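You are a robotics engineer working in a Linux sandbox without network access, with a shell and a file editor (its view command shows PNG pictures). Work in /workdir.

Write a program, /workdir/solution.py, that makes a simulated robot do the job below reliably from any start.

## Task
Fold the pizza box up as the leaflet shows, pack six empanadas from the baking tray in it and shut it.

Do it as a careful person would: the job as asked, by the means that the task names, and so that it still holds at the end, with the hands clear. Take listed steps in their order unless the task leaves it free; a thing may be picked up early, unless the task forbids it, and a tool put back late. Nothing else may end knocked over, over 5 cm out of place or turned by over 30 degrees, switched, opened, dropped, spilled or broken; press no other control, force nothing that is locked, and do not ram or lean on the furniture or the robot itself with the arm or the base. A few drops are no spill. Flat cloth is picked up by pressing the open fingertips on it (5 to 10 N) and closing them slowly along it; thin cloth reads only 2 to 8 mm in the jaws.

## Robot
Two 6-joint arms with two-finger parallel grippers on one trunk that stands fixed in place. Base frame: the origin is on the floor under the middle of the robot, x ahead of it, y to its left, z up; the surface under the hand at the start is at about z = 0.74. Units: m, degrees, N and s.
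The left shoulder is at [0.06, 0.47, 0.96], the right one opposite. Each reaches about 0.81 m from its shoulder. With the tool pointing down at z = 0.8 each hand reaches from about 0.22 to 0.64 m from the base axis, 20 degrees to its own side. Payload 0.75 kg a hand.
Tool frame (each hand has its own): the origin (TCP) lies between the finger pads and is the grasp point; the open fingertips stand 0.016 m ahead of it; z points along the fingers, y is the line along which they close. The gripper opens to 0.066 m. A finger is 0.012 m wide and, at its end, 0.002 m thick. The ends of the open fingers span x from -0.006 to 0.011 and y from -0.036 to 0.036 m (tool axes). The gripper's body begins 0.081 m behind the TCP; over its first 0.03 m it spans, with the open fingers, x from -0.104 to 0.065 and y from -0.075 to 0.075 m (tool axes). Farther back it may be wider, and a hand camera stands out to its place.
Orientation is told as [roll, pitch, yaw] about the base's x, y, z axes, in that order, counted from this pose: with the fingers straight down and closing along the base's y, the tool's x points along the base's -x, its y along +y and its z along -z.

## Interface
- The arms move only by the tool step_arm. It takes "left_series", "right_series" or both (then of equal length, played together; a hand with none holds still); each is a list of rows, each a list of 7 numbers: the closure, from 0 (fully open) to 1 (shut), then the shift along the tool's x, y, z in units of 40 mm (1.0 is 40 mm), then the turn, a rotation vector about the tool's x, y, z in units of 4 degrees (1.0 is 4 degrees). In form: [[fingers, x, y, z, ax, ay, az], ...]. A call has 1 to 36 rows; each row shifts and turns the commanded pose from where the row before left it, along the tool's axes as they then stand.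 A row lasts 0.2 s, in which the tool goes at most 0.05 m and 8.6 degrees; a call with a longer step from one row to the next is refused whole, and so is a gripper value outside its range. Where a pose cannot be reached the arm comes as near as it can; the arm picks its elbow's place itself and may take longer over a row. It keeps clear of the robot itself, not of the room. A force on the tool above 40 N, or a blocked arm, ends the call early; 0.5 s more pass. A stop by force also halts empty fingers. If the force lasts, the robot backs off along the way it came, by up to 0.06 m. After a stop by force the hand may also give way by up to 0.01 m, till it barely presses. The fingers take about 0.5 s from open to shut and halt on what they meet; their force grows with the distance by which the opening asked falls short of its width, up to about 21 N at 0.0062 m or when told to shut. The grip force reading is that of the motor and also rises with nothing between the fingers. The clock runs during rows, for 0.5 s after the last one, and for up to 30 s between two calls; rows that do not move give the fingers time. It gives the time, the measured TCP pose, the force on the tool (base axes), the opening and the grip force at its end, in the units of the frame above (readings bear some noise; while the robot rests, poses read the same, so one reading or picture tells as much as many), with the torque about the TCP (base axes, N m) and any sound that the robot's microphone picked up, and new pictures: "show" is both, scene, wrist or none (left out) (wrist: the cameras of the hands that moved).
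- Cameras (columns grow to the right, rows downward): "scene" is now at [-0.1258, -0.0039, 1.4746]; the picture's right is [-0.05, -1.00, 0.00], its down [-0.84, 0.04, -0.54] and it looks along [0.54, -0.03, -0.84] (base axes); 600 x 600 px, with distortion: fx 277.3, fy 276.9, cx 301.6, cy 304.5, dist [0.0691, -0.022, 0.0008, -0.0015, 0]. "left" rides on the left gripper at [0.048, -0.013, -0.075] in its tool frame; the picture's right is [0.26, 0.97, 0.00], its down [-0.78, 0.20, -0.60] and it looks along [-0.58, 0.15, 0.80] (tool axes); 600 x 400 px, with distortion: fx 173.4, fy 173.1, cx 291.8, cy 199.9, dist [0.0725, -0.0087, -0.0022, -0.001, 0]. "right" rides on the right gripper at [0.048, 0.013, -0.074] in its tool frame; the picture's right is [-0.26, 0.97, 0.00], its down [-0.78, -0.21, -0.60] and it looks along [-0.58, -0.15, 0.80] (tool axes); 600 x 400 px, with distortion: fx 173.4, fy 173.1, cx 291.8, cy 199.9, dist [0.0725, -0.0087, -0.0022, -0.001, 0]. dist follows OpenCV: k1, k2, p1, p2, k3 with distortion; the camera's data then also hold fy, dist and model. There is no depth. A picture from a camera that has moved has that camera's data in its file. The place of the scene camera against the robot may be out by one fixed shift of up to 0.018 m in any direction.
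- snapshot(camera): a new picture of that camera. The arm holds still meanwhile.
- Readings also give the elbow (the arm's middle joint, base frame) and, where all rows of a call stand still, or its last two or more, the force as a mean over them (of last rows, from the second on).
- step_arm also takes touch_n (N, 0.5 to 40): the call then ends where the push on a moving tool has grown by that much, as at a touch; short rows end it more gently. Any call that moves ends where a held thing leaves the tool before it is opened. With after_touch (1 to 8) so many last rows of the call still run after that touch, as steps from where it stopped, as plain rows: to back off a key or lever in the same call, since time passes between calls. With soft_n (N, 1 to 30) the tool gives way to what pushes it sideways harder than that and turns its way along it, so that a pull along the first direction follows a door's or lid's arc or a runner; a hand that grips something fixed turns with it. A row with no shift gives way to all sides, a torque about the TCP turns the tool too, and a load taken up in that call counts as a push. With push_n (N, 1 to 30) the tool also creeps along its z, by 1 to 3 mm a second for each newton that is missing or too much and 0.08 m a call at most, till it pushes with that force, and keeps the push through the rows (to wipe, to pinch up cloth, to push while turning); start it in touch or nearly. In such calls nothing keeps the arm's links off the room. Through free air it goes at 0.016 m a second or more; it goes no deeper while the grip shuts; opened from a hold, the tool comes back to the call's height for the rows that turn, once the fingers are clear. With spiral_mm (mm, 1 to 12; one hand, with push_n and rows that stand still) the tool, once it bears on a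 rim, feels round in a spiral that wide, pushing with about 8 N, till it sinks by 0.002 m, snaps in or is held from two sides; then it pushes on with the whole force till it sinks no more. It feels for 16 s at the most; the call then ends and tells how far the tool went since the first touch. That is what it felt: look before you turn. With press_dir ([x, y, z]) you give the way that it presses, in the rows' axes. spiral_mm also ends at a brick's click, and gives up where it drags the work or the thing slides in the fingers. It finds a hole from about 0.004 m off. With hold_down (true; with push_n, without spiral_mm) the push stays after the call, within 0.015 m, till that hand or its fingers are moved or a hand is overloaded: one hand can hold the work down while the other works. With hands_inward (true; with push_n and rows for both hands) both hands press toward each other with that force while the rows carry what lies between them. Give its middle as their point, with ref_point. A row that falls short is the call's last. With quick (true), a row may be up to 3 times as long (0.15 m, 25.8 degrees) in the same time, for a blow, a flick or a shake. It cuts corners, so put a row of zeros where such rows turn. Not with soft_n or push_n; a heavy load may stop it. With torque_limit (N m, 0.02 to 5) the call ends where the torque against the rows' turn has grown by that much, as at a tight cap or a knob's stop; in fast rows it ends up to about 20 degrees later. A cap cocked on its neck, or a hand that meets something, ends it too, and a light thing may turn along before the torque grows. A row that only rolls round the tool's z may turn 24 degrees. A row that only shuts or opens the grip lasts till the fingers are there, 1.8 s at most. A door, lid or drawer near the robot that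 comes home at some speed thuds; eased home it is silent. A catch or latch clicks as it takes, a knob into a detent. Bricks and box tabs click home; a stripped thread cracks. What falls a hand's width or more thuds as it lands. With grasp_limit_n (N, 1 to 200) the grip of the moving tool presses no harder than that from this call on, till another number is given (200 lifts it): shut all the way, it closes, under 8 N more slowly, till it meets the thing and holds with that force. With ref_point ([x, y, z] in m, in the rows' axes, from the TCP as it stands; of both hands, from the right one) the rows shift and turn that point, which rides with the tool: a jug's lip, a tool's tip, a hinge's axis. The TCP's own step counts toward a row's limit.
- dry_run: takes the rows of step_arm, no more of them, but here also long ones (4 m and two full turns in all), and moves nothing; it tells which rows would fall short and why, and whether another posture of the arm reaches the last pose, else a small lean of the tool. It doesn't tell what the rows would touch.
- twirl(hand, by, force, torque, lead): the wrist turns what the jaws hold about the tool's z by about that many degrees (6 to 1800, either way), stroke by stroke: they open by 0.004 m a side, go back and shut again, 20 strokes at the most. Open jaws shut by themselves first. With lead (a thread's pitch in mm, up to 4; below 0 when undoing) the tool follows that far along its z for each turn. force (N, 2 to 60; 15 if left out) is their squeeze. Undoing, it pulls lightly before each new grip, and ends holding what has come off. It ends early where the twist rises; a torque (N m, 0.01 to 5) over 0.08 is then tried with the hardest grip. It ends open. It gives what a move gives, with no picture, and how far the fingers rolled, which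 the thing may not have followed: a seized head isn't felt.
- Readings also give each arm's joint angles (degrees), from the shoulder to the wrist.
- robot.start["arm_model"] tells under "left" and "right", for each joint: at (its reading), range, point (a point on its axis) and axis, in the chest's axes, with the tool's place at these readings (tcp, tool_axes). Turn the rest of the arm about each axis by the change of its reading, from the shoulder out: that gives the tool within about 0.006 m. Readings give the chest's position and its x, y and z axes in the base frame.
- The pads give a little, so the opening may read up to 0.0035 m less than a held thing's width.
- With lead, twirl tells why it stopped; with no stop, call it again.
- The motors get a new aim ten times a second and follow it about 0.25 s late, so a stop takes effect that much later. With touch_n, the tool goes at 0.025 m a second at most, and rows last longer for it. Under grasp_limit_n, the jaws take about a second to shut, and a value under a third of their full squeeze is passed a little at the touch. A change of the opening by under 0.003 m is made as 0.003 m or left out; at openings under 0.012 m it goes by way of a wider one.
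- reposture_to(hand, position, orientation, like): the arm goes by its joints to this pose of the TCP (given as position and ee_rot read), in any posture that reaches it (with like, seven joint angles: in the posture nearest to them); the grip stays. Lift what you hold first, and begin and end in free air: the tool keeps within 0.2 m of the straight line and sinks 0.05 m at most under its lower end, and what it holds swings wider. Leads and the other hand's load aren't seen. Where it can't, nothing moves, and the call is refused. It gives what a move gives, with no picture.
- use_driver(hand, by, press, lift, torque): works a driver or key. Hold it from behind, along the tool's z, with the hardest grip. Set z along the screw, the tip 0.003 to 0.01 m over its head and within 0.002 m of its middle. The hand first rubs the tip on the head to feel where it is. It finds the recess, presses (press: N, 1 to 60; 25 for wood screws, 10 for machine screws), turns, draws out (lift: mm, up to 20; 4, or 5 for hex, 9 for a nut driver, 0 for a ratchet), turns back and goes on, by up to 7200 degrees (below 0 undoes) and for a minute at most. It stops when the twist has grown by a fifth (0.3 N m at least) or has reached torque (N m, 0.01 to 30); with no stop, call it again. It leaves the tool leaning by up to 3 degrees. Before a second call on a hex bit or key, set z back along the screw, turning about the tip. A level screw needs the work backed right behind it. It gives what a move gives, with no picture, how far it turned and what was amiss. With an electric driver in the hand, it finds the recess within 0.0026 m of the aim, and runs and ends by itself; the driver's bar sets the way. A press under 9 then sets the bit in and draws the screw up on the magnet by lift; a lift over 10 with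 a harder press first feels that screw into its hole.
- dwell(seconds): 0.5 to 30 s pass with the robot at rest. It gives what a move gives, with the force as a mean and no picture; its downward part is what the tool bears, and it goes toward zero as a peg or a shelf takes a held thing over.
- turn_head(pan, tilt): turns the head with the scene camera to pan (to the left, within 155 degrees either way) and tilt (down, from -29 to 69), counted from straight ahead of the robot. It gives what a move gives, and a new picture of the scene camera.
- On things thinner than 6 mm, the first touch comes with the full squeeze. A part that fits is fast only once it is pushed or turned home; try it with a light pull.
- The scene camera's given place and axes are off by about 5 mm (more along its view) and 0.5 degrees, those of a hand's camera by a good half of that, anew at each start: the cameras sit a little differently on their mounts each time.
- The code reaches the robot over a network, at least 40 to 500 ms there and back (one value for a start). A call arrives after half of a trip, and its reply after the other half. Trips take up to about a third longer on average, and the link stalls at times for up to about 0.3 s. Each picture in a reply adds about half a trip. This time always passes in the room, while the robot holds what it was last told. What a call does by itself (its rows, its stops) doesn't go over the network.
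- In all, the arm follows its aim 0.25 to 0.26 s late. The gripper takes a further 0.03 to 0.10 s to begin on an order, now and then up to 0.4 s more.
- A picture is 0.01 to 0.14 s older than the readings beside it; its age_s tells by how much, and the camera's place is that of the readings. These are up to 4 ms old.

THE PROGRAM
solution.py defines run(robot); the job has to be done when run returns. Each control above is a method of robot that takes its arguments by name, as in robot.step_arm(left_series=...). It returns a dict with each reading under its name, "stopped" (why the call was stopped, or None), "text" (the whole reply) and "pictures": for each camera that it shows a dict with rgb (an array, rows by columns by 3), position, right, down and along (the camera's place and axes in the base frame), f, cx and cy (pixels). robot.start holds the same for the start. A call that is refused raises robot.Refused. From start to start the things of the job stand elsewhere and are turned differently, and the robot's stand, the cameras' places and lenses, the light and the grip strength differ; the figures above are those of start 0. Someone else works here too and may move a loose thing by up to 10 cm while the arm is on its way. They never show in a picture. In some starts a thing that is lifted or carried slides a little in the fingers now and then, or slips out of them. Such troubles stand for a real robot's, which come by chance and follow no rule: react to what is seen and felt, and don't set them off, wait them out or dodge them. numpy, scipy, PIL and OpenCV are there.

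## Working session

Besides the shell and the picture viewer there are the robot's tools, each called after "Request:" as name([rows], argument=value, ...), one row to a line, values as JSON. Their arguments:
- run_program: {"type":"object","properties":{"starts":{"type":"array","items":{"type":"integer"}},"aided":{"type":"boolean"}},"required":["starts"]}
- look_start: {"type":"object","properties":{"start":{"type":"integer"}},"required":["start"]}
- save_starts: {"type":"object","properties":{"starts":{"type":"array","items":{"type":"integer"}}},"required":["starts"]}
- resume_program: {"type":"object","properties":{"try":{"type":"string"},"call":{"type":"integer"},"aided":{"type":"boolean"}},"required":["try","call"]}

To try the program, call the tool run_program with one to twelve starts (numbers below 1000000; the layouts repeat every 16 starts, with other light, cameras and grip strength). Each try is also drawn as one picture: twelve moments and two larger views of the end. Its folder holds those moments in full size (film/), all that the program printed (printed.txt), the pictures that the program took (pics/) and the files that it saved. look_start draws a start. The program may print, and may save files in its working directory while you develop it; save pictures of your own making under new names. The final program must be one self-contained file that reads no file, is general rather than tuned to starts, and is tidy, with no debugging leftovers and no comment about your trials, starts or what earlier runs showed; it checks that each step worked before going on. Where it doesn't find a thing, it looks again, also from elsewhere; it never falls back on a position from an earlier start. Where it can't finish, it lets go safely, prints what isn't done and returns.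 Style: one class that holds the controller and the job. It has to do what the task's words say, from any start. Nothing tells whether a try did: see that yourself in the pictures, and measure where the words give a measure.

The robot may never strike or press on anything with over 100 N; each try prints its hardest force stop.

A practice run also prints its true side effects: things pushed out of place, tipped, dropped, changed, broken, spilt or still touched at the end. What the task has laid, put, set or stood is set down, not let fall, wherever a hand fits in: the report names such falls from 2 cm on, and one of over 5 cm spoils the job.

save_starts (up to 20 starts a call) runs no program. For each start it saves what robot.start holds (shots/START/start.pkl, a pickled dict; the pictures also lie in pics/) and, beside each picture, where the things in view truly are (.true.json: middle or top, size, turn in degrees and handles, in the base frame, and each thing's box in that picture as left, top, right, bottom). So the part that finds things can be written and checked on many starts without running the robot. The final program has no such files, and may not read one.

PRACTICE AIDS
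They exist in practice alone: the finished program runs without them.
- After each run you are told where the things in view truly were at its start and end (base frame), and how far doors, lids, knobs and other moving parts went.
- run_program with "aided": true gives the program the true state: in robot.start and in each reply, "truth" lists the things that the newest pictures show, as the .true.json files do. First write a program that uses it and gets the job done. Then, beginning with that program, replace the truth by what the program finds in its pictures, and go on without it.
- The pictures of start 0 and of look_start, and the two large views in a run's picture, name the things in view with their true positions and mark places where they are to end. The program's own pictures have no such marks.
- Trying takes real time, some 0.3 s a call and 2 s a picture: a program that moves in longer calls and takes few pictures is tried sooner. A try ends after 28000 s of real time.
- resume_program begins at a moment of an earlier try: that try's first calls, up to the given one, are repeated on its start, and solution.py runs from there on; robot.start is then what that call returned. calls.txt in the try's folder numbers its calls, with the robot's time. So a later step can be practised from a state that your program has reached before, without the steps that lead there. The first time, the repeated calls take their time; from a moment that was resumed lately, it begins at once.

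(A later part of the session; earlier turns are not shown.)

```bash
cd /workdir; cat src/a_head.py src/c_core.py
```

```text
"""Folds a pizza box from its flat blank, packs six empanadas in it and shuts it.

The box is a model of hinged panels that is fitted to the edges in the pictures, together with the errors of the
joints and cameras. The arms are soft, so each command is set off by what the joints will give under its load.
"""
import re
import cv2
import numpy as np
from scipy.spatial.transform import Rotation as Rot

X, Y, Z = np.eye(3)
DOWN = np.diag([-1.0, 1.0, -1.0])
SIDE = {'left': -1, 'right': 1}
UPPER = np.array([0.06, 0.0, 0.3])
FORE, HAND = 0.3, 0.1996
FLANGE = np.array([[0, 0, 1], [0, 1, 0], [-1, 0, 0.0]])
GIVE = np.radians([0.5, 0.27, 0.22, 0.5, 0.42, 2.0])
PLAY = np.radians([0.24, 0.2, 0.34, 0.16, 0.15, 0.2])
LOWEST, HIGHEST = np.radians([[-170, -100, -74, -170, 12, -170], [170, 66, 84, 170, 122, 170]])
WIDE = 0.066
TABLE = 0.74
CARD = 0.003
# The empanadas' places in the box, and the hand's lean at each.
SLOTS = [(x, y, lean) for y, lean in ((-0.045, 20), (0.035, 8)) for x in (0.056, 0, -0.054)]


def unit(v):
    v = np.array(v, float)
    return v / np.linalg.norm(v)


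def rot(axis, deg):
    return Rot.from_rotvec(unit(axis) * np.radians(deg)).as_matrix()


def spin(k, a):
    c, s = np.cos(a), np.sin(a)
    M = np.eye(3)
    i, j = (k + 1) % 3, (k + 2) % 3
    M[i, i] = M[j, j] = c
    M[j, i], M[i, j] = s, -s
    return M


def shoulder(h):
    return np.array([0.06, -0.47 * SIDE[h], 0.96])


def frames(h, q):
    S = shoulder(h)
    A = spin(2, q[0])
    B = A @ spin(1, q[1])
    C = B @ spin(1, q[2])
    D = C @ spin(0, q[3])
    F = D @ spin(1, q[4])
    E = S + B @ UPPER
    W = E + C[:, 0] * FORE
    axes = np.array([A[:, 2], A[:, 1], B[:, 1], C[:, 0], D[:, 1], F[:, 0]])
    return W + F[:, 0] * HAND, F @ spin(0, q[5]) @ FLANGE, np.array([S, S, E, W, W, W]), axes


def fk(h, q):
    return frames(h, q)[:2]


def ik(h, p, R):
    d = p - R[:, 2] * HAND - shoulder(h)
    r, far, a = np.hypot(d[0], d[1]), np.linalg.norm(d), np.linalg.norm(UPPER)
    if far > a + FORE - 1e-4:
        return None
    rise = np.arctan2(d[2], r) + np.arccos((a * a + far * far - FORE ** 2) / (2 * a * far))
    q0, q1 = np.arctan2(d[1], d[0]), np.arctan2(UPPER[2], UPPER[0]) - rise
    q2 = -np.arctan2(d[2] - a * np.sin(rise), r - a * np.cos(rise)) - q1
    M = (spin(2, q0) @ spin(1, q1 + q2)).T @ R @ FLANGE.T
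    return np.array([q0, q1, q2, np.arctan2(M[1, 0], -M[2, 0]), np.arccos(np.clip(M[0, 0], -1, 1)),
                     np.arctan2(M[0, 1], M[0, 2])])


def reachable(h, pose):
    q = ik(h, *pose)
    return q is not None and bool(((LOWEST < q) & (q < HIGHEST)).all())


def nearest(h, pose):
    """That pose, drawn toward the middle of the arm's reach as far as it needs to be."""
    middle = np.array([0.38, -0.25 * SIDE[h], pose[0][2]])
    poses = ((pose[0] + (middle - pose[0]) * f, pose[1]) for f in np.arange(0, 1, 0.025))
    return next((p for p in poses if reachable(h, p) and p[0][0] > 0.22), pose)


def yielding(h, q, load=None):
    """How far the joints give way under the arm's weight and a load (force, tool point)."""
    P, R, pts, axes = frames(h, q)
    lever = lambda at, force: (np.cross(at - pts, force) * axes).sum(1)
    w, p = lever(pts[3], -Z), lever(P, -Z)
    give = np.radians([0, 2.1 * w[1] + 0.5 * p[1], 0.5 * w[2] + 0.6 * p[2], 2 * p[3], 0.1 + 1.5 * p[4], 0])
    return give if load is None else give + GIVE * lever(P + R @ load[1], load[0])


def between(a, b, step, turn, n=1):
    rv = Rot.from_matrix(a[1].T @ b[1]).as_rotvec()
    n = int(np.ceil(max(n, np.linalg.norm(b[0] - a[0]) / step, np.degrees(np.linalg.norm(rv)) / turn) - 1e-6))
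    return [(a[0] + (b[0] - a[0]) * t, a[1] @ Rot.from_rotvec(rv * t).as_matrix()) for t in np.arange(1, n + 1) / n]


def tip(side=0, width=0.0):
    """The end of one finger's pad (side 1 or -1) or the point between them, in the tool frame."""
    return np.array([0.0025, side * width / 2, 0.016])


def at(point, R, t=tip()):
    """The pose that puts the tool point t at this place."""
    return np.array(point, float) - R @ t, R


def tool(z, y):
    z = unit(z)
    y = unit(y - z * (y @ z))
    return np.c_[np.cross(y, z), y, z]


def leaning(h, p, least=0):
    """The hand's natural posture at a place: fingers down, leaning outward as far as the reach needs."""
    v = (p - shoulder(h)) * [1, 1, 0]
    a = max(np.radians(least), np.arcsin(np.clip((np.linalg.norm(v) - 0.535) / 0.2156, 0, 0.75)))
    return tool(unit(v) * np.sin(a) - Z * np.cos(a), np.cross(Z, v))


def rim(length, d, angle, lean):
    """A raised panel's edge from a fingertip that stands d inside its crease: across the jaws, and up the finger."""
    a, b = np.radians([angle, lean])
    u, v = d + length * np.cos(a) + CARD / 2 * np.sin(a), length * np.sin(a) - CARD / 2 * (1 + np.cos(a))
    return u * np.cos(b) + v * np.sin(b), v * np.cos(b) - u * np.sin(b)


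def span(length, d, angle, lean):
    """The opening at which the other finger then holds the panel at that angle."""
    if angle <= lean + 90:
        return rim(length, d, angle, lean)[0]
    a, b = np.radians([angle, lean])
    return (d * np.sin(a) + CARD / 2 * (1 + np.cos(a))) / np.sin(a - b)


class GiveUp(Exception):
    pass


class Job:
    def __init__(self, robot):
        self.robot, self.now = robot, robot.start
        self.x = np.r_[0.42, -0.1, np.zeros(64)]
        self.jaws = {h: self.now[h + '_opening'] for h in SIDE}
        self.cmd = {h: self.read(h) for h in SIDE}
        self.aim, self.way, self.bias, self.load, self.places = {}, {}, {}, {}, {}
        self.casts = {name: [] for name in MOUNT}
        self.pinched = self.taken = self.why = None
        self.adrift = set(SIDE)
        self.clicks = self.share = 0
        self.slots = list(SLOTS)
        for h in SIDE:
            self.resync(h)

    # ---- arms
    def read(self, h):
        return (np.array(self.now[h + '_position']),
                Rot.from_euler('xyz', self.now[h + '_ee_rot'], degrees=True).as_matrix() @ DOWN)

    def joints(self, h):
        a, s = np.radians(self.now[h + '_joint angles']), SIDE[h]
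        q = ik(h, *self.read(h))
        if q is None:
            q = np.array([s * a[0], a[1], a[3] - np.pi / 2, s * a[4], a[5], s * a[6]])
        return q + self.x[OFFSET[h]]

    def pose(self, h):
        return fk(h, self.joints(h))

    def point(self, h, t):
        p, R = self.pose(h)
        return p + R @ t

    def width(self, h):
        return self.now[h + '_opening']

    def force(self, h):
        return np.array(self.now[h + '_wrist_force'])

    def resync(self, h):
        q = self.joints(h)
        give, asked = yielding(h, q), ik(h, *self.cmd[h])
        self.aim[h], self.bias[h], self.load[h] = fk(h, q), np.zeros(6), (np.zeros(3), tip())
        self.way[h] = np.zeros(6) if asked is None else np.clip(
            (asked + self.x[OFFSET[h]] + give - q) / (PLAY + 0.4 * abs(give)), -1, 1)

    def reposture(self, h, p, R):
        q, s = ik(h, np.array(p, float), R) - self.x[OFFSET[h]], SIDE[h]
        p, R = fk(h, q)
        like = np.degrees([s * q[0], q[1], 0, q[2] + np.pi / 2, s * q[3], q[4], s * q[5]])
        self.now = self.robot.reposture_to(hand=h, position=p.tolist(), like=like.tolist(),
                                           orientation=Rot.from_matrix(R @ DOWN).as_euler('xyz', degrees=True).tolist())
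        self.cmd[h] = p, R
        self.adrift.discard(h)
        self.resync(h)

    def lay(self, h, poses, jaws=None, load=None, step=0.025, turn=6, rows=1):
        """Commanded poses and openings that bring the soft arm through the poses, bearing the load at the last."""
        path, last = [], self.aim[h]
        jaws = np.broadcast_to(self.jaws[h] if jaws is None else jaws, len(poses))
        ramp, width = np.ndim(jaws.base) > 0, self.jaws[h]
        for pose, w in zip(poses, jaws):
            part = between(last, pose, step, turn, rows)
            path += zip(part, np.linspace(width if ramp else w, w, len(part) + 1)[1:])
            last, width = pose, w
        load, old = load or (np.zeros(3), self.load[h][1]), self.load[h]
        plan, q0, cmd = [], ik(h, *self.aim[h]), self.cmd[h]
        for i, (pose, w) in enumerate(path):
            q, f = ik(h, *pose), (i + 1) / len(path)
            if q is None:
                raise GiveUp('a place is out of reach')
            self.way[h], q0 = np.clip(self.way[h] + (q - q0) / np.radians(0.25), -1, 1), q
            give = yielding(h, q, (old[0] + (load[0] - old[0]) * f, old[1] + (load[1] - old[1]) * f))
            nxt = fk(h, q - self.x[OFFSET[h]] - give + (PLAY + 0.4 * abs(give)) * self.way[h] + self.bias[h])
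            plan += [(c, w) for c in between(cmd, nxt, 0.048, 8.4)]
            cmd = nxt
        self.aim[h], self.load[h] = last, load
        return plan

    def play(self, plans, **options):
        n = max(map(len, plans.values()))
        for i in range(0, n, 36):
            series, past = {}, {}
            for h, plan in plans.items():
                (p, R), rows = self.cmd[h], []
                past[h] = [(self.cmd[h], self.jaws[h])] + (plan + [plan[-1]] * n)[i:min(n, i + 36)]
                for (p2, R2), w in past[h][1:]:
                    turn = np.degrees(Rot.from_matrix(R.T @ R2).as_rotvec())
                    rows.append(np.r_[np.clip(1 - w / WIDE, 0, 1), R.T @ (p2 - p) / 0.04, turn / 4].tolist())
                    p, R = p2, R2
                series[h + '_series'], (self.cmd[h], self.jaws[h]) = rows, past[h][-1]
            self.now = self.robot.step_arm(**series, **options)
            self.clicks += sum(line.count('click') for line in self.now['text'].split('\n') if 'heard' in line)
            self.adrift |= {h for h in SIDE if np.linalg.norm(self.force(h)) > 38.5}
            why = self.now['stopped']
            if why:
                row = re.search(r'row (\d+)', why)
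                for h in plans:
                    self.jaws[h] = past[h][min(int(row[1]), len(past[h]) - 1) if row else 1][1]
                self.halted(plans)
                self.why = why
                return False
        return True

    def halted(self, moved):
        """A stop sets both arms' commands to about where they are: a hand that only pressed has to press again."""
        pressing = {h: (self.aim[h], self.load[h]) for h in SIDE if h not in moved and self.load[h][0].any()}
        for h in SIDE:
            self.cmd[h] = self.read(h)
            self.adrift.add(h)
            self.resync(h)
        for h, (pose, load) in pressing.items():
            self.go(h, pose, load=load, rows=2)

    def go(self, h, *poses, jaws=None, load=None, step=0.025, turn=6, rows=1, **options):
        return self.play({h: self.lay(h, poses, jaws, load, step, turn, rows)}, **options)

    def grip(self, h, width, **options):
        return self.play({h: [(self.cmd[h], width)]}, **options)

    def settle(self, h, within=0.001, tries=3):
        """Takes out what the joints' friction has left between the pose aimed at and the one read."""
        for _ in range(tries):
            if np.linalg.norm(self.aim[h][0] - self.pose(h)[0]) < within:
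                return
            error = ik(h, *self.aim[h]) - self.joints(h)
            large = abs(error) > np.radians([0.08, 0.08, 0.1, 0.2, 0.2, 0.4])
            self.bias[h] += np.where(large, 0.8 * error, 0)
            self.way[h] = np.where(large, np.sign(error), self.way[h])
            self.go(h, self.aim[h], load=self.load[h])

    def travel(self, h, pose, jaws=None):
        """A move through free air, joint by joint."""
        if not reachable(h, pose):
            raise GiveUp('a place is out of reach')
        if h in self.adrift:
            self.reposture(h, *self.aim[h])
        a, b = ik(h, *self.aim[h]), ik(h, *pose)
        n = int(abs(b - a).max() / 0.11) + 1
        self.go(h, *[fk(h, a + (b - a) * (k + 1) / n) for k in range(n)], jaws=jaws, step=0.045, turn=8.2)

    def rise(self, h, z=0.86):
        p, R = self.aim[h]
        if p[2] < z - 0.005:
            self.go(h, (p + Z * 0.004, R), nearest(h, (np.r_[p[:2], z], R)))

    def over(self, h, pose, z=0.86, jaws=None):
        """Goes to a pose by way of the height z, unless it is close by."""
        p, R = pose
        if np.linalg.norm((p - self.aim[h][0])[:2]) > 0.035 or np.trace(R.T @ self.aim[h][1]) < 2.5 or h in self.adrift:
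            self.rise(h, z)
            self.travel(h, nearest(h, (np.r_[p[:2], max(z, p[2])], R)), jaws)
        self.go(h, pose, jaws=jaws)

    def park(self, h):
        rest = np.array([0.33, -0.53 * SIDE[h], 1.0])
        if h in self.adrift or np.linalg.norm(self.aim[h][0] - rest) > 0.002:
            self.rise(h, 0.88)
            self.travel(h, (rest, DOWN), WIDE)
```

```bash
cd /workdir; cat src/b_see.py
```

```text
# ---- the blank: each panel's parent and outline (mm, anticlockwise, its first edge the crease)
def blank():
    panels = {'base': (None, [(-106.5, -112), (106.5, -112), (106.5, 111.3), (-106.5, 111.3)]),
              'front': ('base', [(-107.5, 111.3), (107.5, 111.3), (107.5, 160), (-107.5, 160)]),
              'top': ('front', [(-106, 160), (106, 160), (106, 167), (-106, 167)]),
              'inner': ('top', [(-103, 167), (103, 167), (102, 214.8), (-102, 214.8)]),
              'back': ('base', [(106.5, -112), (-106.5, -112), (-106.5, -162.5), (106.5, -162.5)]),
              'lid': ('back', [(101, -162.5), (-101, -162.5), (-101, -372), (101, -372)]),
              'flap': ('lid', [(97, -372), (-97, -372), (-86, -414), (86, -414)])}
    paired = {'side': ('base', [(106.5, 108), (106.5, -109), (156, -109), (156, 108)]),
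              'front ear': ('side', [(109.3, 108), (154, 108), (154, 147), (143.2, 168), (109.3, 168)]),
              'back ear': ('side', [(154, -109), (109.8, -109), (109.8, -164.8), (143, -164.8), (154, -146)]),
              'wing': ('lid', [(101, -169), (101, -367), (143, -351), (143, -213), (135, -194), (122, -177.5),
                               (112, -171)])}
    for name, (parent, outline) in paired.items():
        for s in (1, -1):
            order = outline if s > 0 else outline[1::-1] + outline[:1:-1]
            panels[name, s] = ((parent, s) if parent in paired else parent), [(s * x, y) for x, y in order]
    return {k: (parent, np.c_[np.array(o) / 1000, np.zeros(len(o))]) for k, (parent, o) in panels.items()}


PANELS = blank()
NAMES = list(PANELS)
PARENT = np.array([NAMES.index(p) if p else 0 for p, _ in PANELS.values()])
CREASE = np.array([o[0] for _, o in PANELS.values()])
AXIS = np.array([unit(o[1] - o[0]) for _, o in PANELS.values()])
CROSS = np.cross(np.eye(3)[None], AXIS[:, None])


def outlines():
    """Points along the panels' edges, and each panel's edges as lines with the inside below zero."""
    points, lines = [], np.zeros((len(NAMES), 7, 3))
    for i, (_, outline) in enumerate(PANELS.values()):
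        for j, (a, b) in enumerate(zip(outline, np.roll(outline, -1, 0))):
            along, length = unit(b - a), np.linalg.norm(b - a)
            out = np.cross(along, Z)
            lines[i, j] = out[0], out[1], -out @ a
            shared = any(PARENT[k] == i and AXIS[k] @ along < -0.999 and abs((CREASE[k] - a) @ out) < 0.001
                         for k in range(1, len(NAMES)))
            if not shared and length > 0.01:
                points += [np.r_[i, j == 0, a + along * d, along, out] for d in np.arange(0.004, length - 0.003, 0.006)]
    points = np.array(points)
    points[(points[:, 3] > 0.2147) & (abs(abs(points[:, 2]) - 0.059) < 0.017), 3] += 0.0031
    return points[:, 0].astype(int), points[:, 1] > 0, points[:, 2:5], points[:, 5:8], points[:, 8:], lines


OWNER, FOLD, SPOT, ALONG, OUT, LINES = outlines()

# The estimate: the box (x, y, yaw, height), its creases, the joints' offsets, and for each camera
# its lasting error and that of one picture.
ANGLE = {name: 3 + i for i, name in enumerate(NAMES) if i}
OFFSET = {'left': slice(18, 24), 'right': slice(24, 30)}
MOUNT = {'left': slice(30, 36), 'right': slice(36, 42), 'scene': slice(42, 48)}
JITTER = {'left': slice(48, 54), 'right': slice(54, 60), 'scene': slice(60, 66)}
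# Views of the flat blank: the hand's place on it, its lean outward and aside, and its yaw.
VIEWS = {'right': [(-0.02, -0.14, 0.24, -20, 10, -20), (-0.1, -0.22, 0.24, -10, -20, 80), (0.02, -0.32, 0.1, 0, 40, 80),
                   (-0.04, -0.18, 0.1, 20, 40, 70), (0.06, -0.16, 0.1, -20, -40, 70), (-0.1, 0.02, 0.1, -20, -10, -20),
                   (0.04, -0.02, 0.1, 40, -40, -30), (-0.08, -0.14, 0.18, 40, -20, -90), (0.1, -0.2, 0.18, 30, 40, -90),
                   (-0.04, -0.32, 0.14, -20, 40, -30)],
         'left': [(0.02, 0.2, 0.24, 10, -20, -70), (-0.02, 0, 0.24, 40, -20, 80), (-0.1, 0.02, 0.14, 20, 40, 80),
                  (0, 0.12, 0.08, 20, -40, 90), (-0.08, 0.22, 0.08, -10, -30, 50), (-0.08, 0.22, 0.14, 40, -30, 30),
                  (-0.1, 0.12, 0.14, 10, 40, -20), (0.04, 0.18, 0.1, 10, -30, -90), (-0.04, 0.2, 0.1, -20, -30, -50),
                  (0.04, 0.24, 0.08, 40, -40, -40)]}
AREA, CELL = np.array([[0.05, 0.85], [-0.75, 0.65]]), 0.002
# What may be in the way: the tray's rim and the lower part of the leaflet's leaning sheet, and where to look for them.
SHEET, CORNERS = rot(Y, 35), np.array([(1, 1, 1), (-1, 1, 1), (-1, -1, 1), (1, -1, 1)])
THINGS = {'tray': (CORNERS * [0.135, 0.085, 0.01], np.array([0.45, 0.27]), np.arange(0, 180, 5)),
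          'leaflet': ((CORNERS[:, ::-1] * [0, 0.21, 0.05] + Z * 0.05) @ SHEET.T, np.array([0.6, -0.25]),
                      np.arange(-70, 71, 5))}
# The farthest places that the blank comes to while it is folded.
ROOM = np.array([(x, y, TABLE) for x, y in ((0.3, 0.1), (0.36, 0.1), (0.42, 0.1), (0.48, 0.1), (0.52, 0.04), (0.57, -0.02),
                                            (0.57, -0.54), (0.51, -0.6))])


def placed(x):
    """Each panel's turn and shift from the flat blank to the base frame."""
    a = x[3:18, None, None]
    turns = np.eye(3) + np.sin(a) * CROSS + (1 - np.cos(a)) * CROSS @ CROSS
    R, t = [spin(2, x[2])], [np.array([x[0], x[1], TABLE + CARD / 2 + x[3]])]
    for H, c, k in zip(turns[1:], CREASE[1:], PARENT[1:]):
        t.append(t[k] + R[k] @ (c - H @ c))
        R.append(R[k] @ H)
    return np.array(R), np.array(t)


def prepare(name, picture, pose=None, cast=0.0):
    """A picture with its camera's data (against the tool, if on a hand) and the layers in which edges are sought."""
    rgb = (picture['rgb'] * np.exp([-cast / 2, 0, cast / 2])).astype(np.float32)
    p, R = np.array(picture['position']), np.array([picture[k] for k in ('right', 'down', 'along')]).T
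    if pose:
        p, R = pose[1].T @ (p - pose[0]), pose[1].T @ R
    grey = cv2.GaussianBlur(rgb.mean(2), (0, 0), 0.7)
    r, g, b = np.log(cv2.GaussianBlur(rgb, (0, 0), 1.0) + 4).transpose(2, 0, 1)
    hidden = r - b < np.interp(grey, [30, 60, 90, 150, 170], [0.9, 0.45, 0.22, 0.1, -1])
    hidden = cv2.dilate(hidden.astype(np.uint8), np.ones((3, 3)))
    hidden = cv2.morphologyEx(hidden, cv2.MORPH_OPEN, np.ones((7, 7)))
    return dict(picture, name=name, p=p, R=R, q=ik(name, *pose) if pose else None, warm=r - b,
                layers=np.dstack([np.log(grey + 8), g - (r + b) / 2, 1 - hidden]).astype(np.float32))


def camera(view, x):
    error = x[MOUNT[view['name']]] + x[JITTER[view['name']]]
    p, R = view['p'] + error[:3], cv2.Rodrigues(error[3:])[0] @ view['R']
    if view['q'] is None:
        return p, R
    P, T = fk(view['name'], view['q'] + x[OFFSET[view['name']]])
    return P + T @ p, T @ R


def project(view, x, points):
    p, R = camera(view, x)
    c = (points - p) @ R
    u, v = c[:, :2].T / np.maximum(c[:, 2], 1e-3)
    k1, k2, p1, p2 = view['dist'][:4]
    r = np.minimum(u * u + v * v, 5)
    g = 1 + k1 * r + k2 * r * r
    return np.c_[view['f'] * (u * g + 2 * p1 * u * v + p2 * (r + 2 * u * u)) + view['cx'],
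                 view['fy'] * (v * g + p1 * (r + 2 * v * v) + 2 * p2 * u * v) + view['cy']]


def trace(view, x, reach=4):
    """The edges that a view should show, and how much like an edge the picture is across each (half pixels)."""
    R, t = placed(x)
    eye, own = camera(view, x)[0], R[OWNER]
    sight = eye - np.einsum('nij,nj->ni', own, SPOT) - t[OWNER]
    local = np.einsum('nji,nj->ni', own, sight)
    face, other = local[:, 2], np.einsum('ni,ni->n', R[PARENT[OWNER], :, 2], sight)
    bent = x[3 + OWNER]
    inside = (face > 0) & (other > 0)
    across = np.where(inside, np.tan(np.minimum(bent, 2) / 2), -np.sin(bent / 2)) * FOLD
    up = np.where(FOLD, np.where(inside, 1, -np.cos(bent / 2)), -np.sign(face * (local * OUT).sum(1)))
    spots = SPOT + CARD / 2 * (up[:, None] * Z - across[:, None] * OUT)
    points = np.einsum('nij,nj->ni', own, spots) + t[OWNER]
    start, way = np.einsum('kji,kj->ki', R, eye - t), np.einsum('kji,nj->nki', R, points - eye)
    depth = -start[:, 2] / np.where(way[..., 2] == 0, 1e-9, way[..., 2])
    hit = start + way * depth[..., None] + Z
    hit = (np.einsum('nki,kei->nke', hit, LINES) <= 0).all(2) & (depth > 0) & (OWNER[:, None] != np.arange(len(R)))
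    alone = ~(hit & (depth > 1)).any(1) & ~(FOLD & (face * other > 0))
    spots[:, 2] = np.where(FOLD | alone | (own[:, 2, 2] > 0.99), spots[:, 2], np.sign(face) * CARD / 2)
    points = np.einsum('nij,nj->ni', own, spots) + t[OWNER]
    uv = project(view, x, points)
    along = project(view, x, points + np.einsum('nij,nj->ni', own, ALONG) * 1e-4) - uv
    length = np.linalg.norm(along, axis=1, keepdims=True) + 1e-12
    along /= length
    normal = along[:, ::-1] * [1, -1] * -np.sign(face)[:, None]
    keep = (~(hit & (depth < 1)).any(1) & (~FOLD | (bent > 0.5)) & (length[:, 0] > 0.008)
            & (abs(uv * 2 / view['rgb'].shape[1::-1] - 1) < 1 + reach / 300).all(1))
    if keep.sum() == 0:
        return None
    uv, along, normal, alone = uv[keep], along[keep], normal[keep], alone[keep, None]
    grid = uv[:, None] + normal[:, None] * np.arange(-reach - 2, reach + 2.1, 0.5)[:, None]
    grey, hue, clear = (sum(cv2.remap(view['layers'], (grid + k * along[:, None]).astype(np.float32), None,
                                      cv2.INTER_LINEAR) for k in (-1.5, 0, 1.5)) / 3).transpose(2, 0, 1)
    step, tint = abs(grey[:, 2:-6] - grey[:, 6:-2]), hue[:, :-8] - hue[:, 8:]
    clear = np.minimum(clear[:, :-8], clear[:, 8:]) > 0.99
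    strength = np.where(alone, np.maximum(0.6 * step / 0.15 + 0.6 * tint / 0.06, 0), step / 0.15)
    faint = (FOLD & inside)[keep]
    strength[faint] = np.hypot(strength[faint], 0.4)
    return dict(view=view, owner=OWNER[keep], spots=spots[keep], uv=uv, normal=normal, clear=clear,
                strength=strength * clear, weight=np.minimum(length[keep, 0] * 15, 1) * np.where(faint, 0.6, 1))


def shifted(edges, x):
    """How far (pixels) the traced edges lie across themselves under another estimate."""
    R, t = placed(x)
    points = np.einsum('nij,nj->ni', R[edges['owner']], edges['spots']) + t[edges['owner']]
    return ((project(edges['view'], x, points) - edges['uv']) * edges['normal']).sum(1)


def linear(views, x, root, reach):
    """Edge strengths of all views, with the edges' shift for each of the directions in root."""
    traced = [e for e in (trace(v, x, reach) for v in views) if e]
    J = np.array([np.concatenate([shifted(e, x + d * 1e-4) for e in traced]) / 1e-4 for d in root.T]).T
    return J, *(np.concatenate([e[k] for e in traced]) for k in ('strength', 'clear', 'weight'))


def likeness(strength, clear, blur):
    table = np.where(clear, np.tanh(strength), 0.3).astype(np.float32)
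    return cv2.GaussianBlur(cv2.dilate(table, np.ones((1, 2 * int(blur) + 1))), (0, 1), 2 * blur)


def search(views, x, root, z, reach, wide):
    """The best guess near x + root z, by rounds of random draws."""
    J, strength, clear, weight = linear(views, x + root @ z, root, reach)
    _, size, ways = np.linalg.svd(J, full_matrices=False)
    ways = ways[size > 0.4 * np.sqrt(len(J))]
    if not len(ways):
        return z
    A, rng = (J @ ways.T).astype(np.float32), np.random.default_rng(0)
    mean, cov, rows = np.zeros(len(ways)), np.eye(len(ways)) * wide ** 2, np.arange(len(J))
    for blur in np.geomspace(max(reach / 8, 1), 0.6, 6):
        table = likeness(strength, clear, blur)
        draws = rng.multivariate_normal(mean, cov, 1200)
        draws[0] = mean
        k = np.clip((draws.astype(np.float32) @ A.T + reach) * 2 + 0.5, 0, 4 * reach).astype(int)
        score = table[rows, k] @ weight - 1.0 * ((z + draws @ ways) ** 2).sum(1)
        best = draws[np.argsort(-score)[:30]]
        mean, cov = best[:5].mean(0), np.atleast_2d(np.cov(best.T)) + 0.05 * cov
    return z + mean @ ways


def refine(views, x, root, z):
    """Least squares onto the nearest edges; gives the step, its covariance and the share of edges found."""
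    for reach, scale in ((4, 1.5), (3, 0.8), (2, 0.5)):
        J, strength, clear, weight = linear(views, x + root @ z, root, reach)
        k = np.arange(-reach, reach + 0.1, 0.5)
        j = np.argmax((strength * np.exp(-0.5 * (k / reach) ** 2))[:, 1:-1], 1) + 1
        a, b, c = (strength[np.arange(len(j)), j + d] for d in (-1, 0, 1))
        gap = k[j] + 0.25 * np.clip((a - c) / np.minimum(a - 2 * b + c, -1e-6), -2, 2)
        found = (b > 0.45) & (b >= np.maximum(a, c)) & (np.minimum(a, c) > 0)
        step = np.zeros(len(z))
        for _ in range(4):
            w = weight * found * np.tanh(b) / (scale ** 2 + (gap - J @ step) ** 2) / 4
            info = J.T @ (J * w[:, None]) + np.eye(len(z))
            step = np.linalg.solve(info, J.T @ (w * gap) - z)
        z = z + step
    seen = weight * clear[:, 2 * reach]
    return z, np.linalg.inv(info), seen @ (found & (abs(gap - J @ step) < 1.2)) / (seen.sum() + 10)


def agreement(views, x):
    traced = [e for e in (trace(v, x, 1) for v in views) if e]
    return sum((e['weight'] * e['clear'][:, 2]) @ (np.tanh(e['strength'].max(1)) - 0.5) for e in traced)


def match(views, x, cov, guesses=()):
    """Fits the estimate to the pictures, trying each guess at some creases' angles (degrees by name).

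    Gives it with its covariance and the share of the edges that were found."""
    x, cov = x.copy(), cov.copy()
    for view in views:
        cov[JITTER[view['name']], JITTER[view['name']]] = np.diag([0.0007] * 3 + [0.003] * 3) ** 2
    for name in {name for guess in guesses for name in guess}:
        cov[ANGLE[name], ANGLE[name]] = 0.07 ** 2
    size, ways = np.linalg.eigh(cov)
    root = ways[:, size > 1e-12] * np.sqrt(size[size > 1e-12])
    if not any(trace(view, x) for view in views):
        return x, cov, 0
    z, tried = search(views, x, root, search(views, x, root, np.zeros(root.shape[1]), 36, 1), 12, 0.3), []
    for guess in guesses:
        k, y = [ANGLE[name] for name in guess], x.copy()
        y[k] = np.radians(list(guess.values())) - root[k] @ z
        w = refine(views, y, root, search(views, y, root, z, 12, 0.6))[0]
        tried.append((agreement(views, y + root @ w) - 6 * abs(y[k] + root[k] @ w - x[k]).mean(), y, w))
    if tried:
        _, x, z = max(tried, key=lambda t: t[0])
    z, known, share = refine(views, x, root, z)
    x, cov = x + root @ z, root @ known @ root.T
    x[48:], cov[48:], cov[:, 48:] = 0, 0, 0
    return x, cov, share


def from_above(view, x, image, z, cell):
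    """The picture as laid on a level plane; rows run along the base's x, columns along its y."""
    u, v = np.meshgrid(np.arange(*AREA[0], cell), np.arange(*AREA[1], cell), indexing='ij')
    uv = project(view, x, np.c_[u.ravel(), v.ravel(), np.full(u.size, z)])
    return cv2.remap(image, uv.reshape(*u.shape, 2).astype(np.float32), None, cv2.INTER_LINEAR)


def colour_cast(view, x):
    """How much warmer than they are a camera shows the card and the wood around the box."""
    layers = np.dstack([view['warm'], view['rgb'].mean(2)]).astype(np.float32)
    i, j = ((x[:2] - AREA[:, 0]) / 0.01).astype(int)
    near = from_above(view, x, layers, TABLE, 0.01)[max(0, i - 10):i + 10, max(0, j - 30):j + 15]
    warm, grey = near.transpose(2, 0, 1)
    return np.median(warm[grey >= 0.7 * np.percentile(grey, 90)]) - 0.4


def covering(eye, fit, faces, near, yaws, reach=1.0):
    """The place and turn at which a thing's faces, seen from the eye, best cover a map of 5 mm cells; and how well."""
    cells, found = np.indices(fit.shape).transpose(1, 2, 0) * 0.005 + AREA[:, 0], []
    within = np.linalg.norm(cells - near, axis=2) < reach
    for yaw in yaws:
        shape = np.zeros((201, 201), np.float32)
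        for face in faces:
            corners = face @ spin(2, yaw).T + np.r_[near, TABLE] - eye
            corners = (eye + corners * (TABLE - eye[2]) / corners[:, 2:])[:, :2] - near
            cv2.fillConvexPoly(shape, np.round(corners[:, ::-1] / 0.005 + 100).astype(np.int32), 1)
        shape -= cv2.GaussianBlur(shape, (0, 0), 5)
        score = cv2.filter2D(fit.astype(np.float32), -1, shape, borderType=cv2.BORDER_CONSTANT)[within]
        found.append((score.max() / abs(shape).sum(), *cells[within][score.argmax()], yaw))
    return np.array(max(found)[1:]), max(found)[0]


def locate(view, x, yaws):
    """Where on the table the box's shape, as now folded, best covers what looks like card."""
    layers = np.dstack([view['layers'], view['warm']])
    grey, hue, clear, warm = from_above(view, x, layers, TABLE, 0.005).transpose(2, 0, 1)
    brown = (clear > 0.9) & (warm > 0.2)
    card = np.clip((grey - np.median(grey[brown])) / 0.4, -0.5, 0.5)
    card += np.clip((hue - np.median(hue[brown])) / 0.08, -1, 1)
    faces = [outline @ R.T + t - Z * TABLE
             for (_, outline), R, t in zip(PANELS.values(), *placed(np.r_[0, 0, 0, x[3:]]))]
    return np.r_[covering(camera(view, x)[0], card * brown, faces, x[:2], yaws)[0], x[3:]]


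def sight(view, x, name):
    """Where the tray or the leaflet stands (x, y, turn), as something pale on the wood; None if it does not show."""
    layers, (face, near, turns) = np.dstack([view['layers'][..., 0], view['warm']]), THINGS[name]
    grey, warm = from_above(view, x, layers, TABLE, 0.005).transpose(2, 0, 1)
    wood, eye = (warm > 0.25) & (grey > 4), camera(view, x)[0]
    pale = (warm < 0.25) & (grey > np.median(grey[wood]) + (0.25 if name == 'leaflet' else -0.3))
    fit = np.where(pale | (warm > np.median(warm[wood]) + 0.2), 1, -1)
    fit[:40] = 0
    place = covering(eye, fit, [face], near, np.radians(turns), 0.38)[0]
    place, score = covering(eye, fit, [face], place[:2], place[2] + np.radians(np.arange(-6, 7)), 0.05)
    return place if score > 0.2 else None


def before(leaflet, p):
    """How far a point lies in front of the leaflet's sheet; 1 m if it is well beside it."""
    if leaflet is None:
        return 1
    depth, along, _ = (p - np.r_[leaflet[:2], TABLE]) @ spin(2, leaflet[2]) @ SHEET
    return -depth if abs(along) < 0.3 else 1


def on_tray(tray, points):
    return (abs((points - tray) @ spin(2, tray[2]))[:, :2] < [0.137, 0.087]).all(1).any()


def crust(view, x):
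    """The map of the table, in cells of CELL, of what has the colour of baked dough."""
    layers = np.dstack([view['warm'], view['rgb'][..., 0]]).astype(np.float32)
    warm, red = from_above(view, x, layers, TABLE + 0.015, CELL).transpose(2, 0, 1)
    wood = (warm > 0.2) & (red > 70)
    if wood.any():
        wood = (warm > min(0.55, np.median(warm[wood])) + 0.21) & (red > 0.72 * np.median(red[wood]))
    mask = wood.astype(np.uint8)
    gleams = [c for c in cv2.findContours(mask, cv2.RETR_LIST, cv2.CHAIN_APPROX_NONE)[0]
              if cv2.contourArea(c) * CELL ** 2 < 0.0008]
    for outline in gleams:
        cv2.drawContours(mask, [outline], 0, 1, -1)
    return cv2.morphologyEx(mask, cv2.MORPH_OPEN, np.ones((4, 4)))


def pastries(mask, neck=3):
    """The single empanadas on that map: each one's middle, the direction of its length and its width."""
    found = []
    for outline in cv2.findContours(mask, cv2.RETR_EXTERNAL, cv2.CHAIN_APPROX_NONE)[0]:
        points = outline[:, 0, ::-1] * CELL + AREA[:, 0]
        m = cv2.moments(cv2.convexHull(outline))
        way = spin(2, 0.5 * np.arctan2(2 * m['mu11'], m['mu02'] - m['mu20']))[:2, :2]
        low, high = (points @ way).min(0), (points @ way).max(0)
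        if (abs(high - low - [0.06, 0.034]) < [0.022, 0.017]).all() and m['m00'] * CELL ** 2 > 0.0006:
            found.append((np.r_[way @ (low + high) / 2, TABLE], np.r_[way[:, 0], 0], high[1] - low[1]))
        elif neck < 9 and 0.0018 < cv2.contourArea(outline) * CELL ** 2 < 0.013:
            blob = cv2.drawContours(np.zeros_like(mask), [outline], 0, 1, -1)
            cores = cv2.distanceTransform(blob, cv2.DIST_L2, 5) > neck
            owner = cv2.distanceTransformWithLabels((~cores).astype(np.uint8), cv2.DIST_L2, 5)[1]
            for k in np.unique(owner):
                found += pastries(blob * (owner == k), neck + 1)
    return found
```

```bash
cd /workdir; cat src/d_look.py src/e_fold.py
```

```text
    # ---- seeing
    def view(self, name):
        self.now = {**self.now, **self.robot.snapshot(camera=name)}
        shot = name, self.now['pictures'][name], self.read(name) if name in SIDE else None
        if len(self.casts[name]) < 5:
            self.casts[name].append(colour_cast(prepare(*shot), self.x))
        return prepare(*shot, np.median(self.casts[name]))

    def box(self):
        return np.r_[self.x[:2], TABLE + self.x[3]], spin(2, self.x[2])

    def spot(self, x, y, z):
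        c, B = self.box()
        return c + B @ [x, y, z]

    def angle(self, name):
        return np.degrees(self.x[ANGLE[name]])

    def survey(self):
        """Finds the blank, then uses it as a target to learn the errors of the joints and cameras."""
        for h in SIDE:
            self.park(h)
        spread = np.zeros(66)
        spread[3], spread[MOUNT['scene']] = 0.001, [0.012] * 3 + [0.01] * 3
        for h in SIDE:
            spread[OFFSET[h]], spread[MOUNT[h]] = np.radians([1.4, 0.8, 0.8, 2.5, 2.5, 2.5]), [0.003] * 3 + [0.004] * 3
        cov = self.anchor(np.diag(spread ** 2))
        leaflet, middle = self.find('leaflet'), np.r_[np.clip(self.x[:2], (0.38, -0.15), (0.48, 0)), TABLE]
        for h in ('right', 'left'):
            good = 0
            for x, y, z, out, aside, yaw in VIEWS[h]:
                p = middle + [x, y, z]
                R = tool(-Z, np.cross(Z, p - shoulder(h)))
                R = rot(-R[:, 0], aside) @ rot(R[:, 1], -out) @ rot(Z, yaw) @ R
                if not reachable(h, (p, R)) or min(before(leaflet, p), before(leaflet, p - R[:, 2] * 0.13) - 0.06) < 0.06:
                    continue
                self.travel(h, (p, R))
                guess, known, share = match([self.view(h)], self.x, cov)
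                if share > 0.5:
                    self.x, cov, good = guess, known, good + 1
                else:
                    cov = self.anchor(cov)
            self.resync(h)
            self.park(h)
            if good < 5:
                raise GiveUp(f'the {h} hand camera does not show the blank well enough')
        scene, spread[:42] = self.view('scene'), 0
        for _ in range(2):
            guess, _, share = match([scene], self.x, np.diag(spread ** 2))
            if share > 0.5 and np.linalg.norm((guess - self.x)[MOUNT['scene']][:3]) < 0.03:
                self.x = guess

    def anchor(self, cov):
        """Finds the blank afresh with the head, keeping what is known of the robot."""
        cov = cov.copy()
        cov[:3], cov[:, :3] = 0, 0
        cov[:3, :3] = np.diag([0.015, 0.015, 0.05]) ** 2
        for pan in (0, -25, 25, 0):
            self.robot.turn_head(pan=pan, tilt=55)
            scene = self.view('scene')
            guess, known, share = match([scene], locate(scene, self.x, np.radians(np.arange(-180, 180, 4))), cov)
            if share > 0.4:
                self.x = guess
                return known
        raise GiveUp('the blank is not in sight')

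    def look(self, *hands, guesses=()):
        """Measures the box anew; guesses tell how the creases that have been worked on may now stand."""
        views = [self.view(name) for name in ('scene',) + hands]
        cov = np.diag(np.r_[0.012, 0.012, 0.04, 0, np.where(abs(self.x[4:18]) > 0.1, 0.03, 0), np.zeros(48)] ** 2)
        guess, _, share = match(views, self.x, cov, guesses)
        if share < 0.5:
            start = locate(views[0], self.x, self.x[2] + np.radians(np.arange(-48, 49, 3)))
            guess, _, share = max((guess, _, share), match(views, start, cov, guesses), key=lambda m: m[2])
        if share > 0.33:
            self.x = guess
        self.share = share
        return share > 0.33

    def expect(self, name, angle, low, high):
        """Notes where a crease should now stand, and gives guesses over the range in which it may."""
        self.x[ANGLE[name]] = np.radians(angle)
        return [{name: a} for a in np.linspace(low, high, int((high - low) / 9) + 2)]

    def hover(self, h, place, guesses=(), z=0.86, jaws=WIDE):
        """Brings a hand to a pose that goes with the box, looks from there, and follows if the box has gone."""
        for _ in range(4):
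            pose = place()
            self.over(h, nearest(h, pose), z, jaws)
            if not self.look(h, guesses=guesses):
                self.rise(h, 0.94)
                if not self.look(h, guesses=guesses):
                    self.park(h)
                    self.look(h, guesses=guesses)
            elif np.linalg.norm(place()[0] - pose[0]) < 0.04:
                return
        raise GiveUp('the box is not where it should be')

    # ---- creasing with one hand: one finger pins the card inside the crease, the other turns the panel up
    def hinge(self, name, along):
        """For a crease on the table: a place on it, the way out, the panel's width, the inner finger, the lean."""
        B, i = self.box()[1], NAMES.index(name)
        out = np.cross(Z, AXIS[i])
        across = B @ (Y if abs(out[1]) > 0.5 else -X)
        K, n = self.spot(*(abs(out) * CREASE[i] + abs(AXIS[i]) * along)), B @ out
        length = (PANELS['inner' if name == 'top' else name][1] @ out).max() - CREASE[i] @ out
        return K, n, length, -np.sign(n @ across), lambda a: rot(np.cross(n, Z), a) @ tool(-Z, across)

    def bear(self, h, P, R, t, force, aside=0, **options):
        """A move that keeps the tool point t pressed on P with about that force."""
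        self.press(h, at(P, R, t), load=(Z * force + aside, t), **options)
        P[2] = self.point(h, t)[2]

    def press(self, h, pose, **options):
        """A move that goes on when card slides out of the fingers."""
        for _ in range(3):
            if self.go(h, pose, **options) or 'left the tool' not in self.why:
                break

    def away(self, h, side, lean):
        """Lets the panel go, and stands the hand up before it leaves: a leaning fingertip can catch in the card."""
        t, wide, R = tip(side, self.width(h)), tip(side, WIDE), self.aim[h][1]
        P = self.point(h, t)
        self.press(h, at(P, R, t), load=(Z * 7, t), rows=2)
        half = lean(0.45 * np.degrees(np.arccos(min(1, -R[2, 2]))))
        self.press(h, at(P, half, wide), load=(Z * 6, wide), jaws=[WIDE], step=0.004, turn=3, rows=3)
        self.press(h, at(P, lean(-1), wide), load=(Z * 8, wide), turn=4)
        self.pinched = P, lean(-1), wide
        self.go(h, at(P + Z * 0.07, lean(0), wide))

    def free(self, h):
        """Rocks the fingertip where it last stood, in case the blank still clings to it."""
        P, R, t = self.pinched
        self.go(h, at(P + Z * 0.06, R, t), at(P, R, t), step=0.012)
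        for a in (15, -15, 0):
            self.press(h, at(P, rot(R[:, 1], a) @ R, t), load=(Z * 10, t), turn=4)
        self.rise(h, 0.83)

    def lift(self, h, name, along):
        """Starts a crease: the outer pad takes the cut edge up by friction."""
        K, n, length, side, lean = self.hinge(name, along)
        inner, outer, E = tip(side, WIDE), tip(-side, WIDE), K + n * (length + 0.004)
        level, force = -2.3, 25.5 + 2.5 * (n[0] + n[1])
        self.go(h, at(E + Z * 0.01, lean(-7), outer), jaws=WIDE)
        self.settle(h, tries=2)
        self.go(h, at(E - Z * 0.001, lean(-7), outer), load=(Z * 3, outer), step=0.004)
        E = np.r_[E[:2], self.point(h, outer)[2]] - n * 0.007
        self.go(h, at(E, lean(-7), outer), load=(Z * 2, outer), step=0.003)
        P = E - n * WIDE + Z * CARD
        self.go(h, at(P, lean(level - 0.3), inner), load=(Z * 10, inner * [1, 0.3, 1]), turn=1.5)
        P = self.point(h, inner)
        self.bear(h, P, lean(level), inner, force, rows=2)
        for _ in range(3):
            w = self.width(h) - 0.002
            self.bear(h, P, lean(level), tip(side, w), force, n * 6, jaws=w - 0.004, rows=2)
            if self.width(h) > w - 0.002:
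                break
        d, reached = max(self.width(h) - length, 0.004), 0
        self.note('d%.0f' % (d * 1000))
        for a, squeeze in ((2, 6), (5, 7), (9, 8), (13, 8), (18, 8), (24, 8), (31, 7), (38, 6)):
            w = d * np.cos(np.radians(a)) + np.sqrt(length ** 2 - (d * np.sin(np.radians(a))) ** 2)
            P -= n * 0.001
            self.bear(h, P, lean(level + a), tip(side, w), force, n * 7, jaws=w - squeeze / 1000, turn=2, rows=2)
            self.trail(h, a, w, P, n, side)
            if self.width(h) < w - squeeze / 1000 + 0.001:
                break
            reached, force = a, min(38, force + np.clip(34.5 - np.linalg.norm(self.force(h)), -2, 2))
        self.probe(h, name)
        self.away(h, side, lean)
        return reached * 1.25

    def bend(self, h, name, along, top):
        """Takes a started crease further, the hand leaning over with the panel's edge."""
        K, n, length, side, lean = self.hinge(name, along)
        start = self.angle(name)
        force, aside = np.interp(start, [10, 40], [24, 20]), np.interp(start, [10, 40], [3, 1])
        first = min(0, start / 7.5 - 2.7)
        reach = rim(length, 0, min(start, 25) if name == 'flap' else start, 0)[0]
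        d = min(length * 0.92, WIDE - 0.004 - reach)
        w = min(WIDE, d + reach + 0.007)
        P = self.pin(h, K - n * d, lean(first), tip(side, w), length * np.sin(np.radians(start)), force)
        d = (K - P) @ n
        up = rim(length, d, start, first)[1]
        for a in (first, 6, 15, 25, 35, 45)[:5 + (start > 16)]:
            angles = np.arange(a - 5, a + 90, 0.25)
            angle = min(top, angles[np.argmin([abs(rim(length, d, b, a)[1] - up) for b in angles])])
            w = span(length, d, angle, a)
            squeeze = np.interp(angle - a, [10, 20, 35, 60], [0.008, 0.0065, 0.004, 0.002])
            self.bear(h, P, lean(a), tip(side, w), force, n * aside, jaws=[w - squeeze], turn=2.5, rows=3)
        while 90 < angle < top and rim(length, d, min(top, angle + 12), 45)[0] > 0.002:
            angle = min(top, angle + 12)
            w = span(length, d, angle, 45)
            t = tip(side, w)
            self.press(h, at(P, lean(45), t), load=(Z * force, t), jaws=[max(0, w - 0.003)], rows=3)
        # Near the end a side wall's ears bear on the blank and lever the hand up.
        raised = lambda: self.point(h, tip(side, self.width(h)))[2] - P[2]
        while angle > 155 and raised() > 0.0015 and force < 32 and np.linalg.norm(self.force(h)) < 33:
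            self.note('r%.1f/F%.0f' % (raised() * 1000, np.linalg.norm(self.force(h))))
            force += 4
            self.press(h, at(P, lean(45), tip(side, w)), load=(Z * force, tip(side, w)), jaws=[w - 0.005], rows=3)
        self.note('r%.1f' % (raised() * 1000))
        angle -= max(0, raised()) * 1600 * (angle > 155)
        self.trail(h, angle, w, P, n, side)
        self.probe(h, name)
        self.away(h, side, lean)
        return angle

    def flatten(self, h, name, along, top):
        """Lays a standing panel over inward, so that it springs back to upright."""
        K, n, length, side, lean = self.hinge(name, along)
        start = self.angle(name)
        d = min(length + 0.003, WIDE - 0.004 - rim(length, 0, start, 0)[0])
        P = self.pin(h, K - n * d, lean(0), tip(side, WIDE), length, 22)
        d = (K - P) @ n
        for angle in np.r_[start + 3, np.arange(100, top - 5, 15), top]:
            u, v = rim(min(length - 0.012, d - 0.008), d, angle, 0)
            v = max(v + 0.001, 0.001)
            a = min(38, np.degrees(np.arctan2(v, u))) if angle > 90 else 20
            w = max(np.hypot(u, v), span(length, d, angle, a)) if angle < 90 + a else np.hypot(u, v)
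            self.bear(h, P, lean(a), tip(side, w), 22, jaws=[min(WIDE, w - 0.001)],
                      turn=3, rows=2)
            self.trail(h, angle, w, P, n, side)
        self.probe(h, name)
        self.away(h, side, lean)
        return top

    def pin(self, h, P, R, t, clear, force):
        """Sets the inner fingertip down on the card at P and presses; gives where it has come to stand."""
        self.go(h, at(P + Z * max(0.012, clear + 0.008), R, t), jaws=2 * abs(t[1]))
        self.settle(h, tries=2)
        self.go(h, at(P + Z * 0.008, R, t), at(P + Z * 0.002, R, t), load=(Z * 5, t), step=0.006)
        P = self.point(h, t)
        self.bear(h, P, R, t, force, rows=2)
        return P

    def drag(self, home, where, force):
        """Slides the box under the fingertips till its point `where` is at home; to turn it takes both hands."""
        start = self.spot(*where, 0)
        shift, turn = np.r_[home + where - start[:2], 0], -self.x[2]

        def carried(pose, part=1):
            T = spin(2, turn * part)
            return start + shift * part + T @ (pose[0] - start), T @ pose[1]

        def fits(h, pose):
            return all(p[0] > 0.29 and reachable(h, (p + (p - shoulder(h)) * [0.03, 0.03, 0], R))
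                       for p, R in (pose, carried(pose)))
        helpers = [(0, 0.15, 35), (-0.06, 0.18, 35)] if self.angle('front') < 5 else [(0, 0.05, 35)]
        helper = next((place for place in helpers if fits('left', self.pinning('left', *place, 0))), None)
        if abs(turn) < 0.06 or not helper:
            turn = 0
        places = [(0, -0.25), (-0.04, -0.25), (-0.04, -0.32), (0.05, -0.2)]
        places += [(0.08, -0.08)] * int(turn > 0.35) if turn else [(0, -0.05), (0.04, -0.05), (0.04, 0.03)]
        poses = [at(self.spot(*place, 0), self.box()[1] @ R) for place in places for R in (DOWN, tool(-Z, -X))]
        poses, (p0, R0) = [pose for pose in poses if fits('right', pose)], self.aim['right']
        if not poses:
            raise GiveUp('the box is out of reach')
        p, R = min(poses, key=lambda pose: np.linalg.norm(pose[0] - p0) - np.trace(pose[1].T @ R0))
        self.over('right', (p + Z * 0.015, R), jaws=0.06)
        self.settle('right', 0.003, 1)
        self.go('right', (p + Z * 0.002, R), load=(Z * 6, tip()), step=0.005)
        self.go('right', at(self.point('right', tip()), R), load=(Z * force, tip()), rows=2)
        if turn:
            self.pin_box('left', *helper)
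        begin = {h: at(self.point(h, tip()), self.aim[h][1]) for h in ('right', 'left')[:1 + bool(turn)]}
        moves = {h: carried(pose)[0] - pose[0] for h, pose in begin.items()}
        parts = np.linspace(0, 1, int(max(map(np.linalg.norm, moves.values())) / 0.008) + 3)[1:]
        self.play({h: self.lay(h, [carried(pose, part) for part in parts],
                               load=(Z * force + moves[h] * 5 / (np.linalg.norm(moves[h]) + 0.002), tip()))
                   for h, pose in begin.items()})
        for h in begin:
            self.settle(h, 0.004, 2)
            self.show('dragged', h)
        self.x[:2], self.x[2] = carried(self.box())[0][:2], self.x[2] + turn
        self.rise('right', 0.83)
        if turn:
            self.park('left')

    def astray(self, home, where, slack=0):
        off = self.spot(*where, 0)[:2] - where - home
        return abs(self.x[2]) > 0.085 or (abs(off - slack / 2) > np.abs(slack) / 2 + np.array([0.012, 0.015])).any()

    def bring(self, x, y):
        home, where = np.array([x, y]), np.zeros(2)
        for force in (13, 13, 16, 19, 22, 22, 22):
            if not self.astray(home, where):
                return
            self.park('left')
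            self.drag(home, where, force)
            self.look('right')
        raise GiveUp('the box does not slide into place')

    def crease(self, name, along, want, home):
        """Folds a panel up until it stays at about that angle by itself."""
        parts, (c, B) = ('top', 'inner') if name == 'top' else (name,), self.box()
        where, home = ((self.hinge(name, along)[0] - c) @ B)[:2], np.array(home)

        def above():
            K, n, length, _, lean = self.hinge(name, along)
            return at(K + n * (length * np.cos(self.x[ANGLE[name]]) - 0.04) + Z * 0.08, lean(0))
        h, guesses, top, folds, drags = 'right', (), 12 + want / 0.61, 0, 0
        for _ in range(40):
            self.over(h, nearest(h, above()), jaws=WIDE)
            if not self.look(h, guesses=guesses):
                if guesses:
                    self.free(h)
                self.hover(h, above, guesses)
            start, guesses = sum(map(self.angle, parts)), ()
            if start > want - (3 if want < 70 else 4 * folds - 3):
                return
            if self.astray(home, where, -0.05 * self.hinge(name, along)[1][:2]):
                self.drag(home, where, np.clip(10 + 3 * drags, 13, 22))
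                drags += 1
                continue
            drags = 0
            if start < 8:
                most = self.lift(h, name, along)
            elif start < 72 or name[0] != 'wing':
                most = self.bend(h, name, along, 160 if name[0] == 'side' else min(top, 149))
                folds += (name[0] == 'side') * np.interp(most, [138, 140, 155, 157], [0, 0.3, 0.3, 1])
            else:
                most, top, folds = self.flatten(h, name, along, min(top + 13, 172)), top + 4, folds + 1
            if name[0] == 'side' and most > 150:
                ears = [ANGLE[ear, name[1]] for ear in ('front ear', 'back ear')]
                self.x[ears] = np.radians(min(3 * (148 - most), -10))
            angle = max(start, 0.6 * (most - 12 * len(parts)))
            for part in parts:
                guesses = self.expect(part, *np.array([angle, 0, min(105, angle + 15)]) / len(parts))
            guesses = [dict.fromkeys(parts, *guess.values()) for guess in guesses]
        raise GiveUp(f'a crease does not fold: {name}')
```

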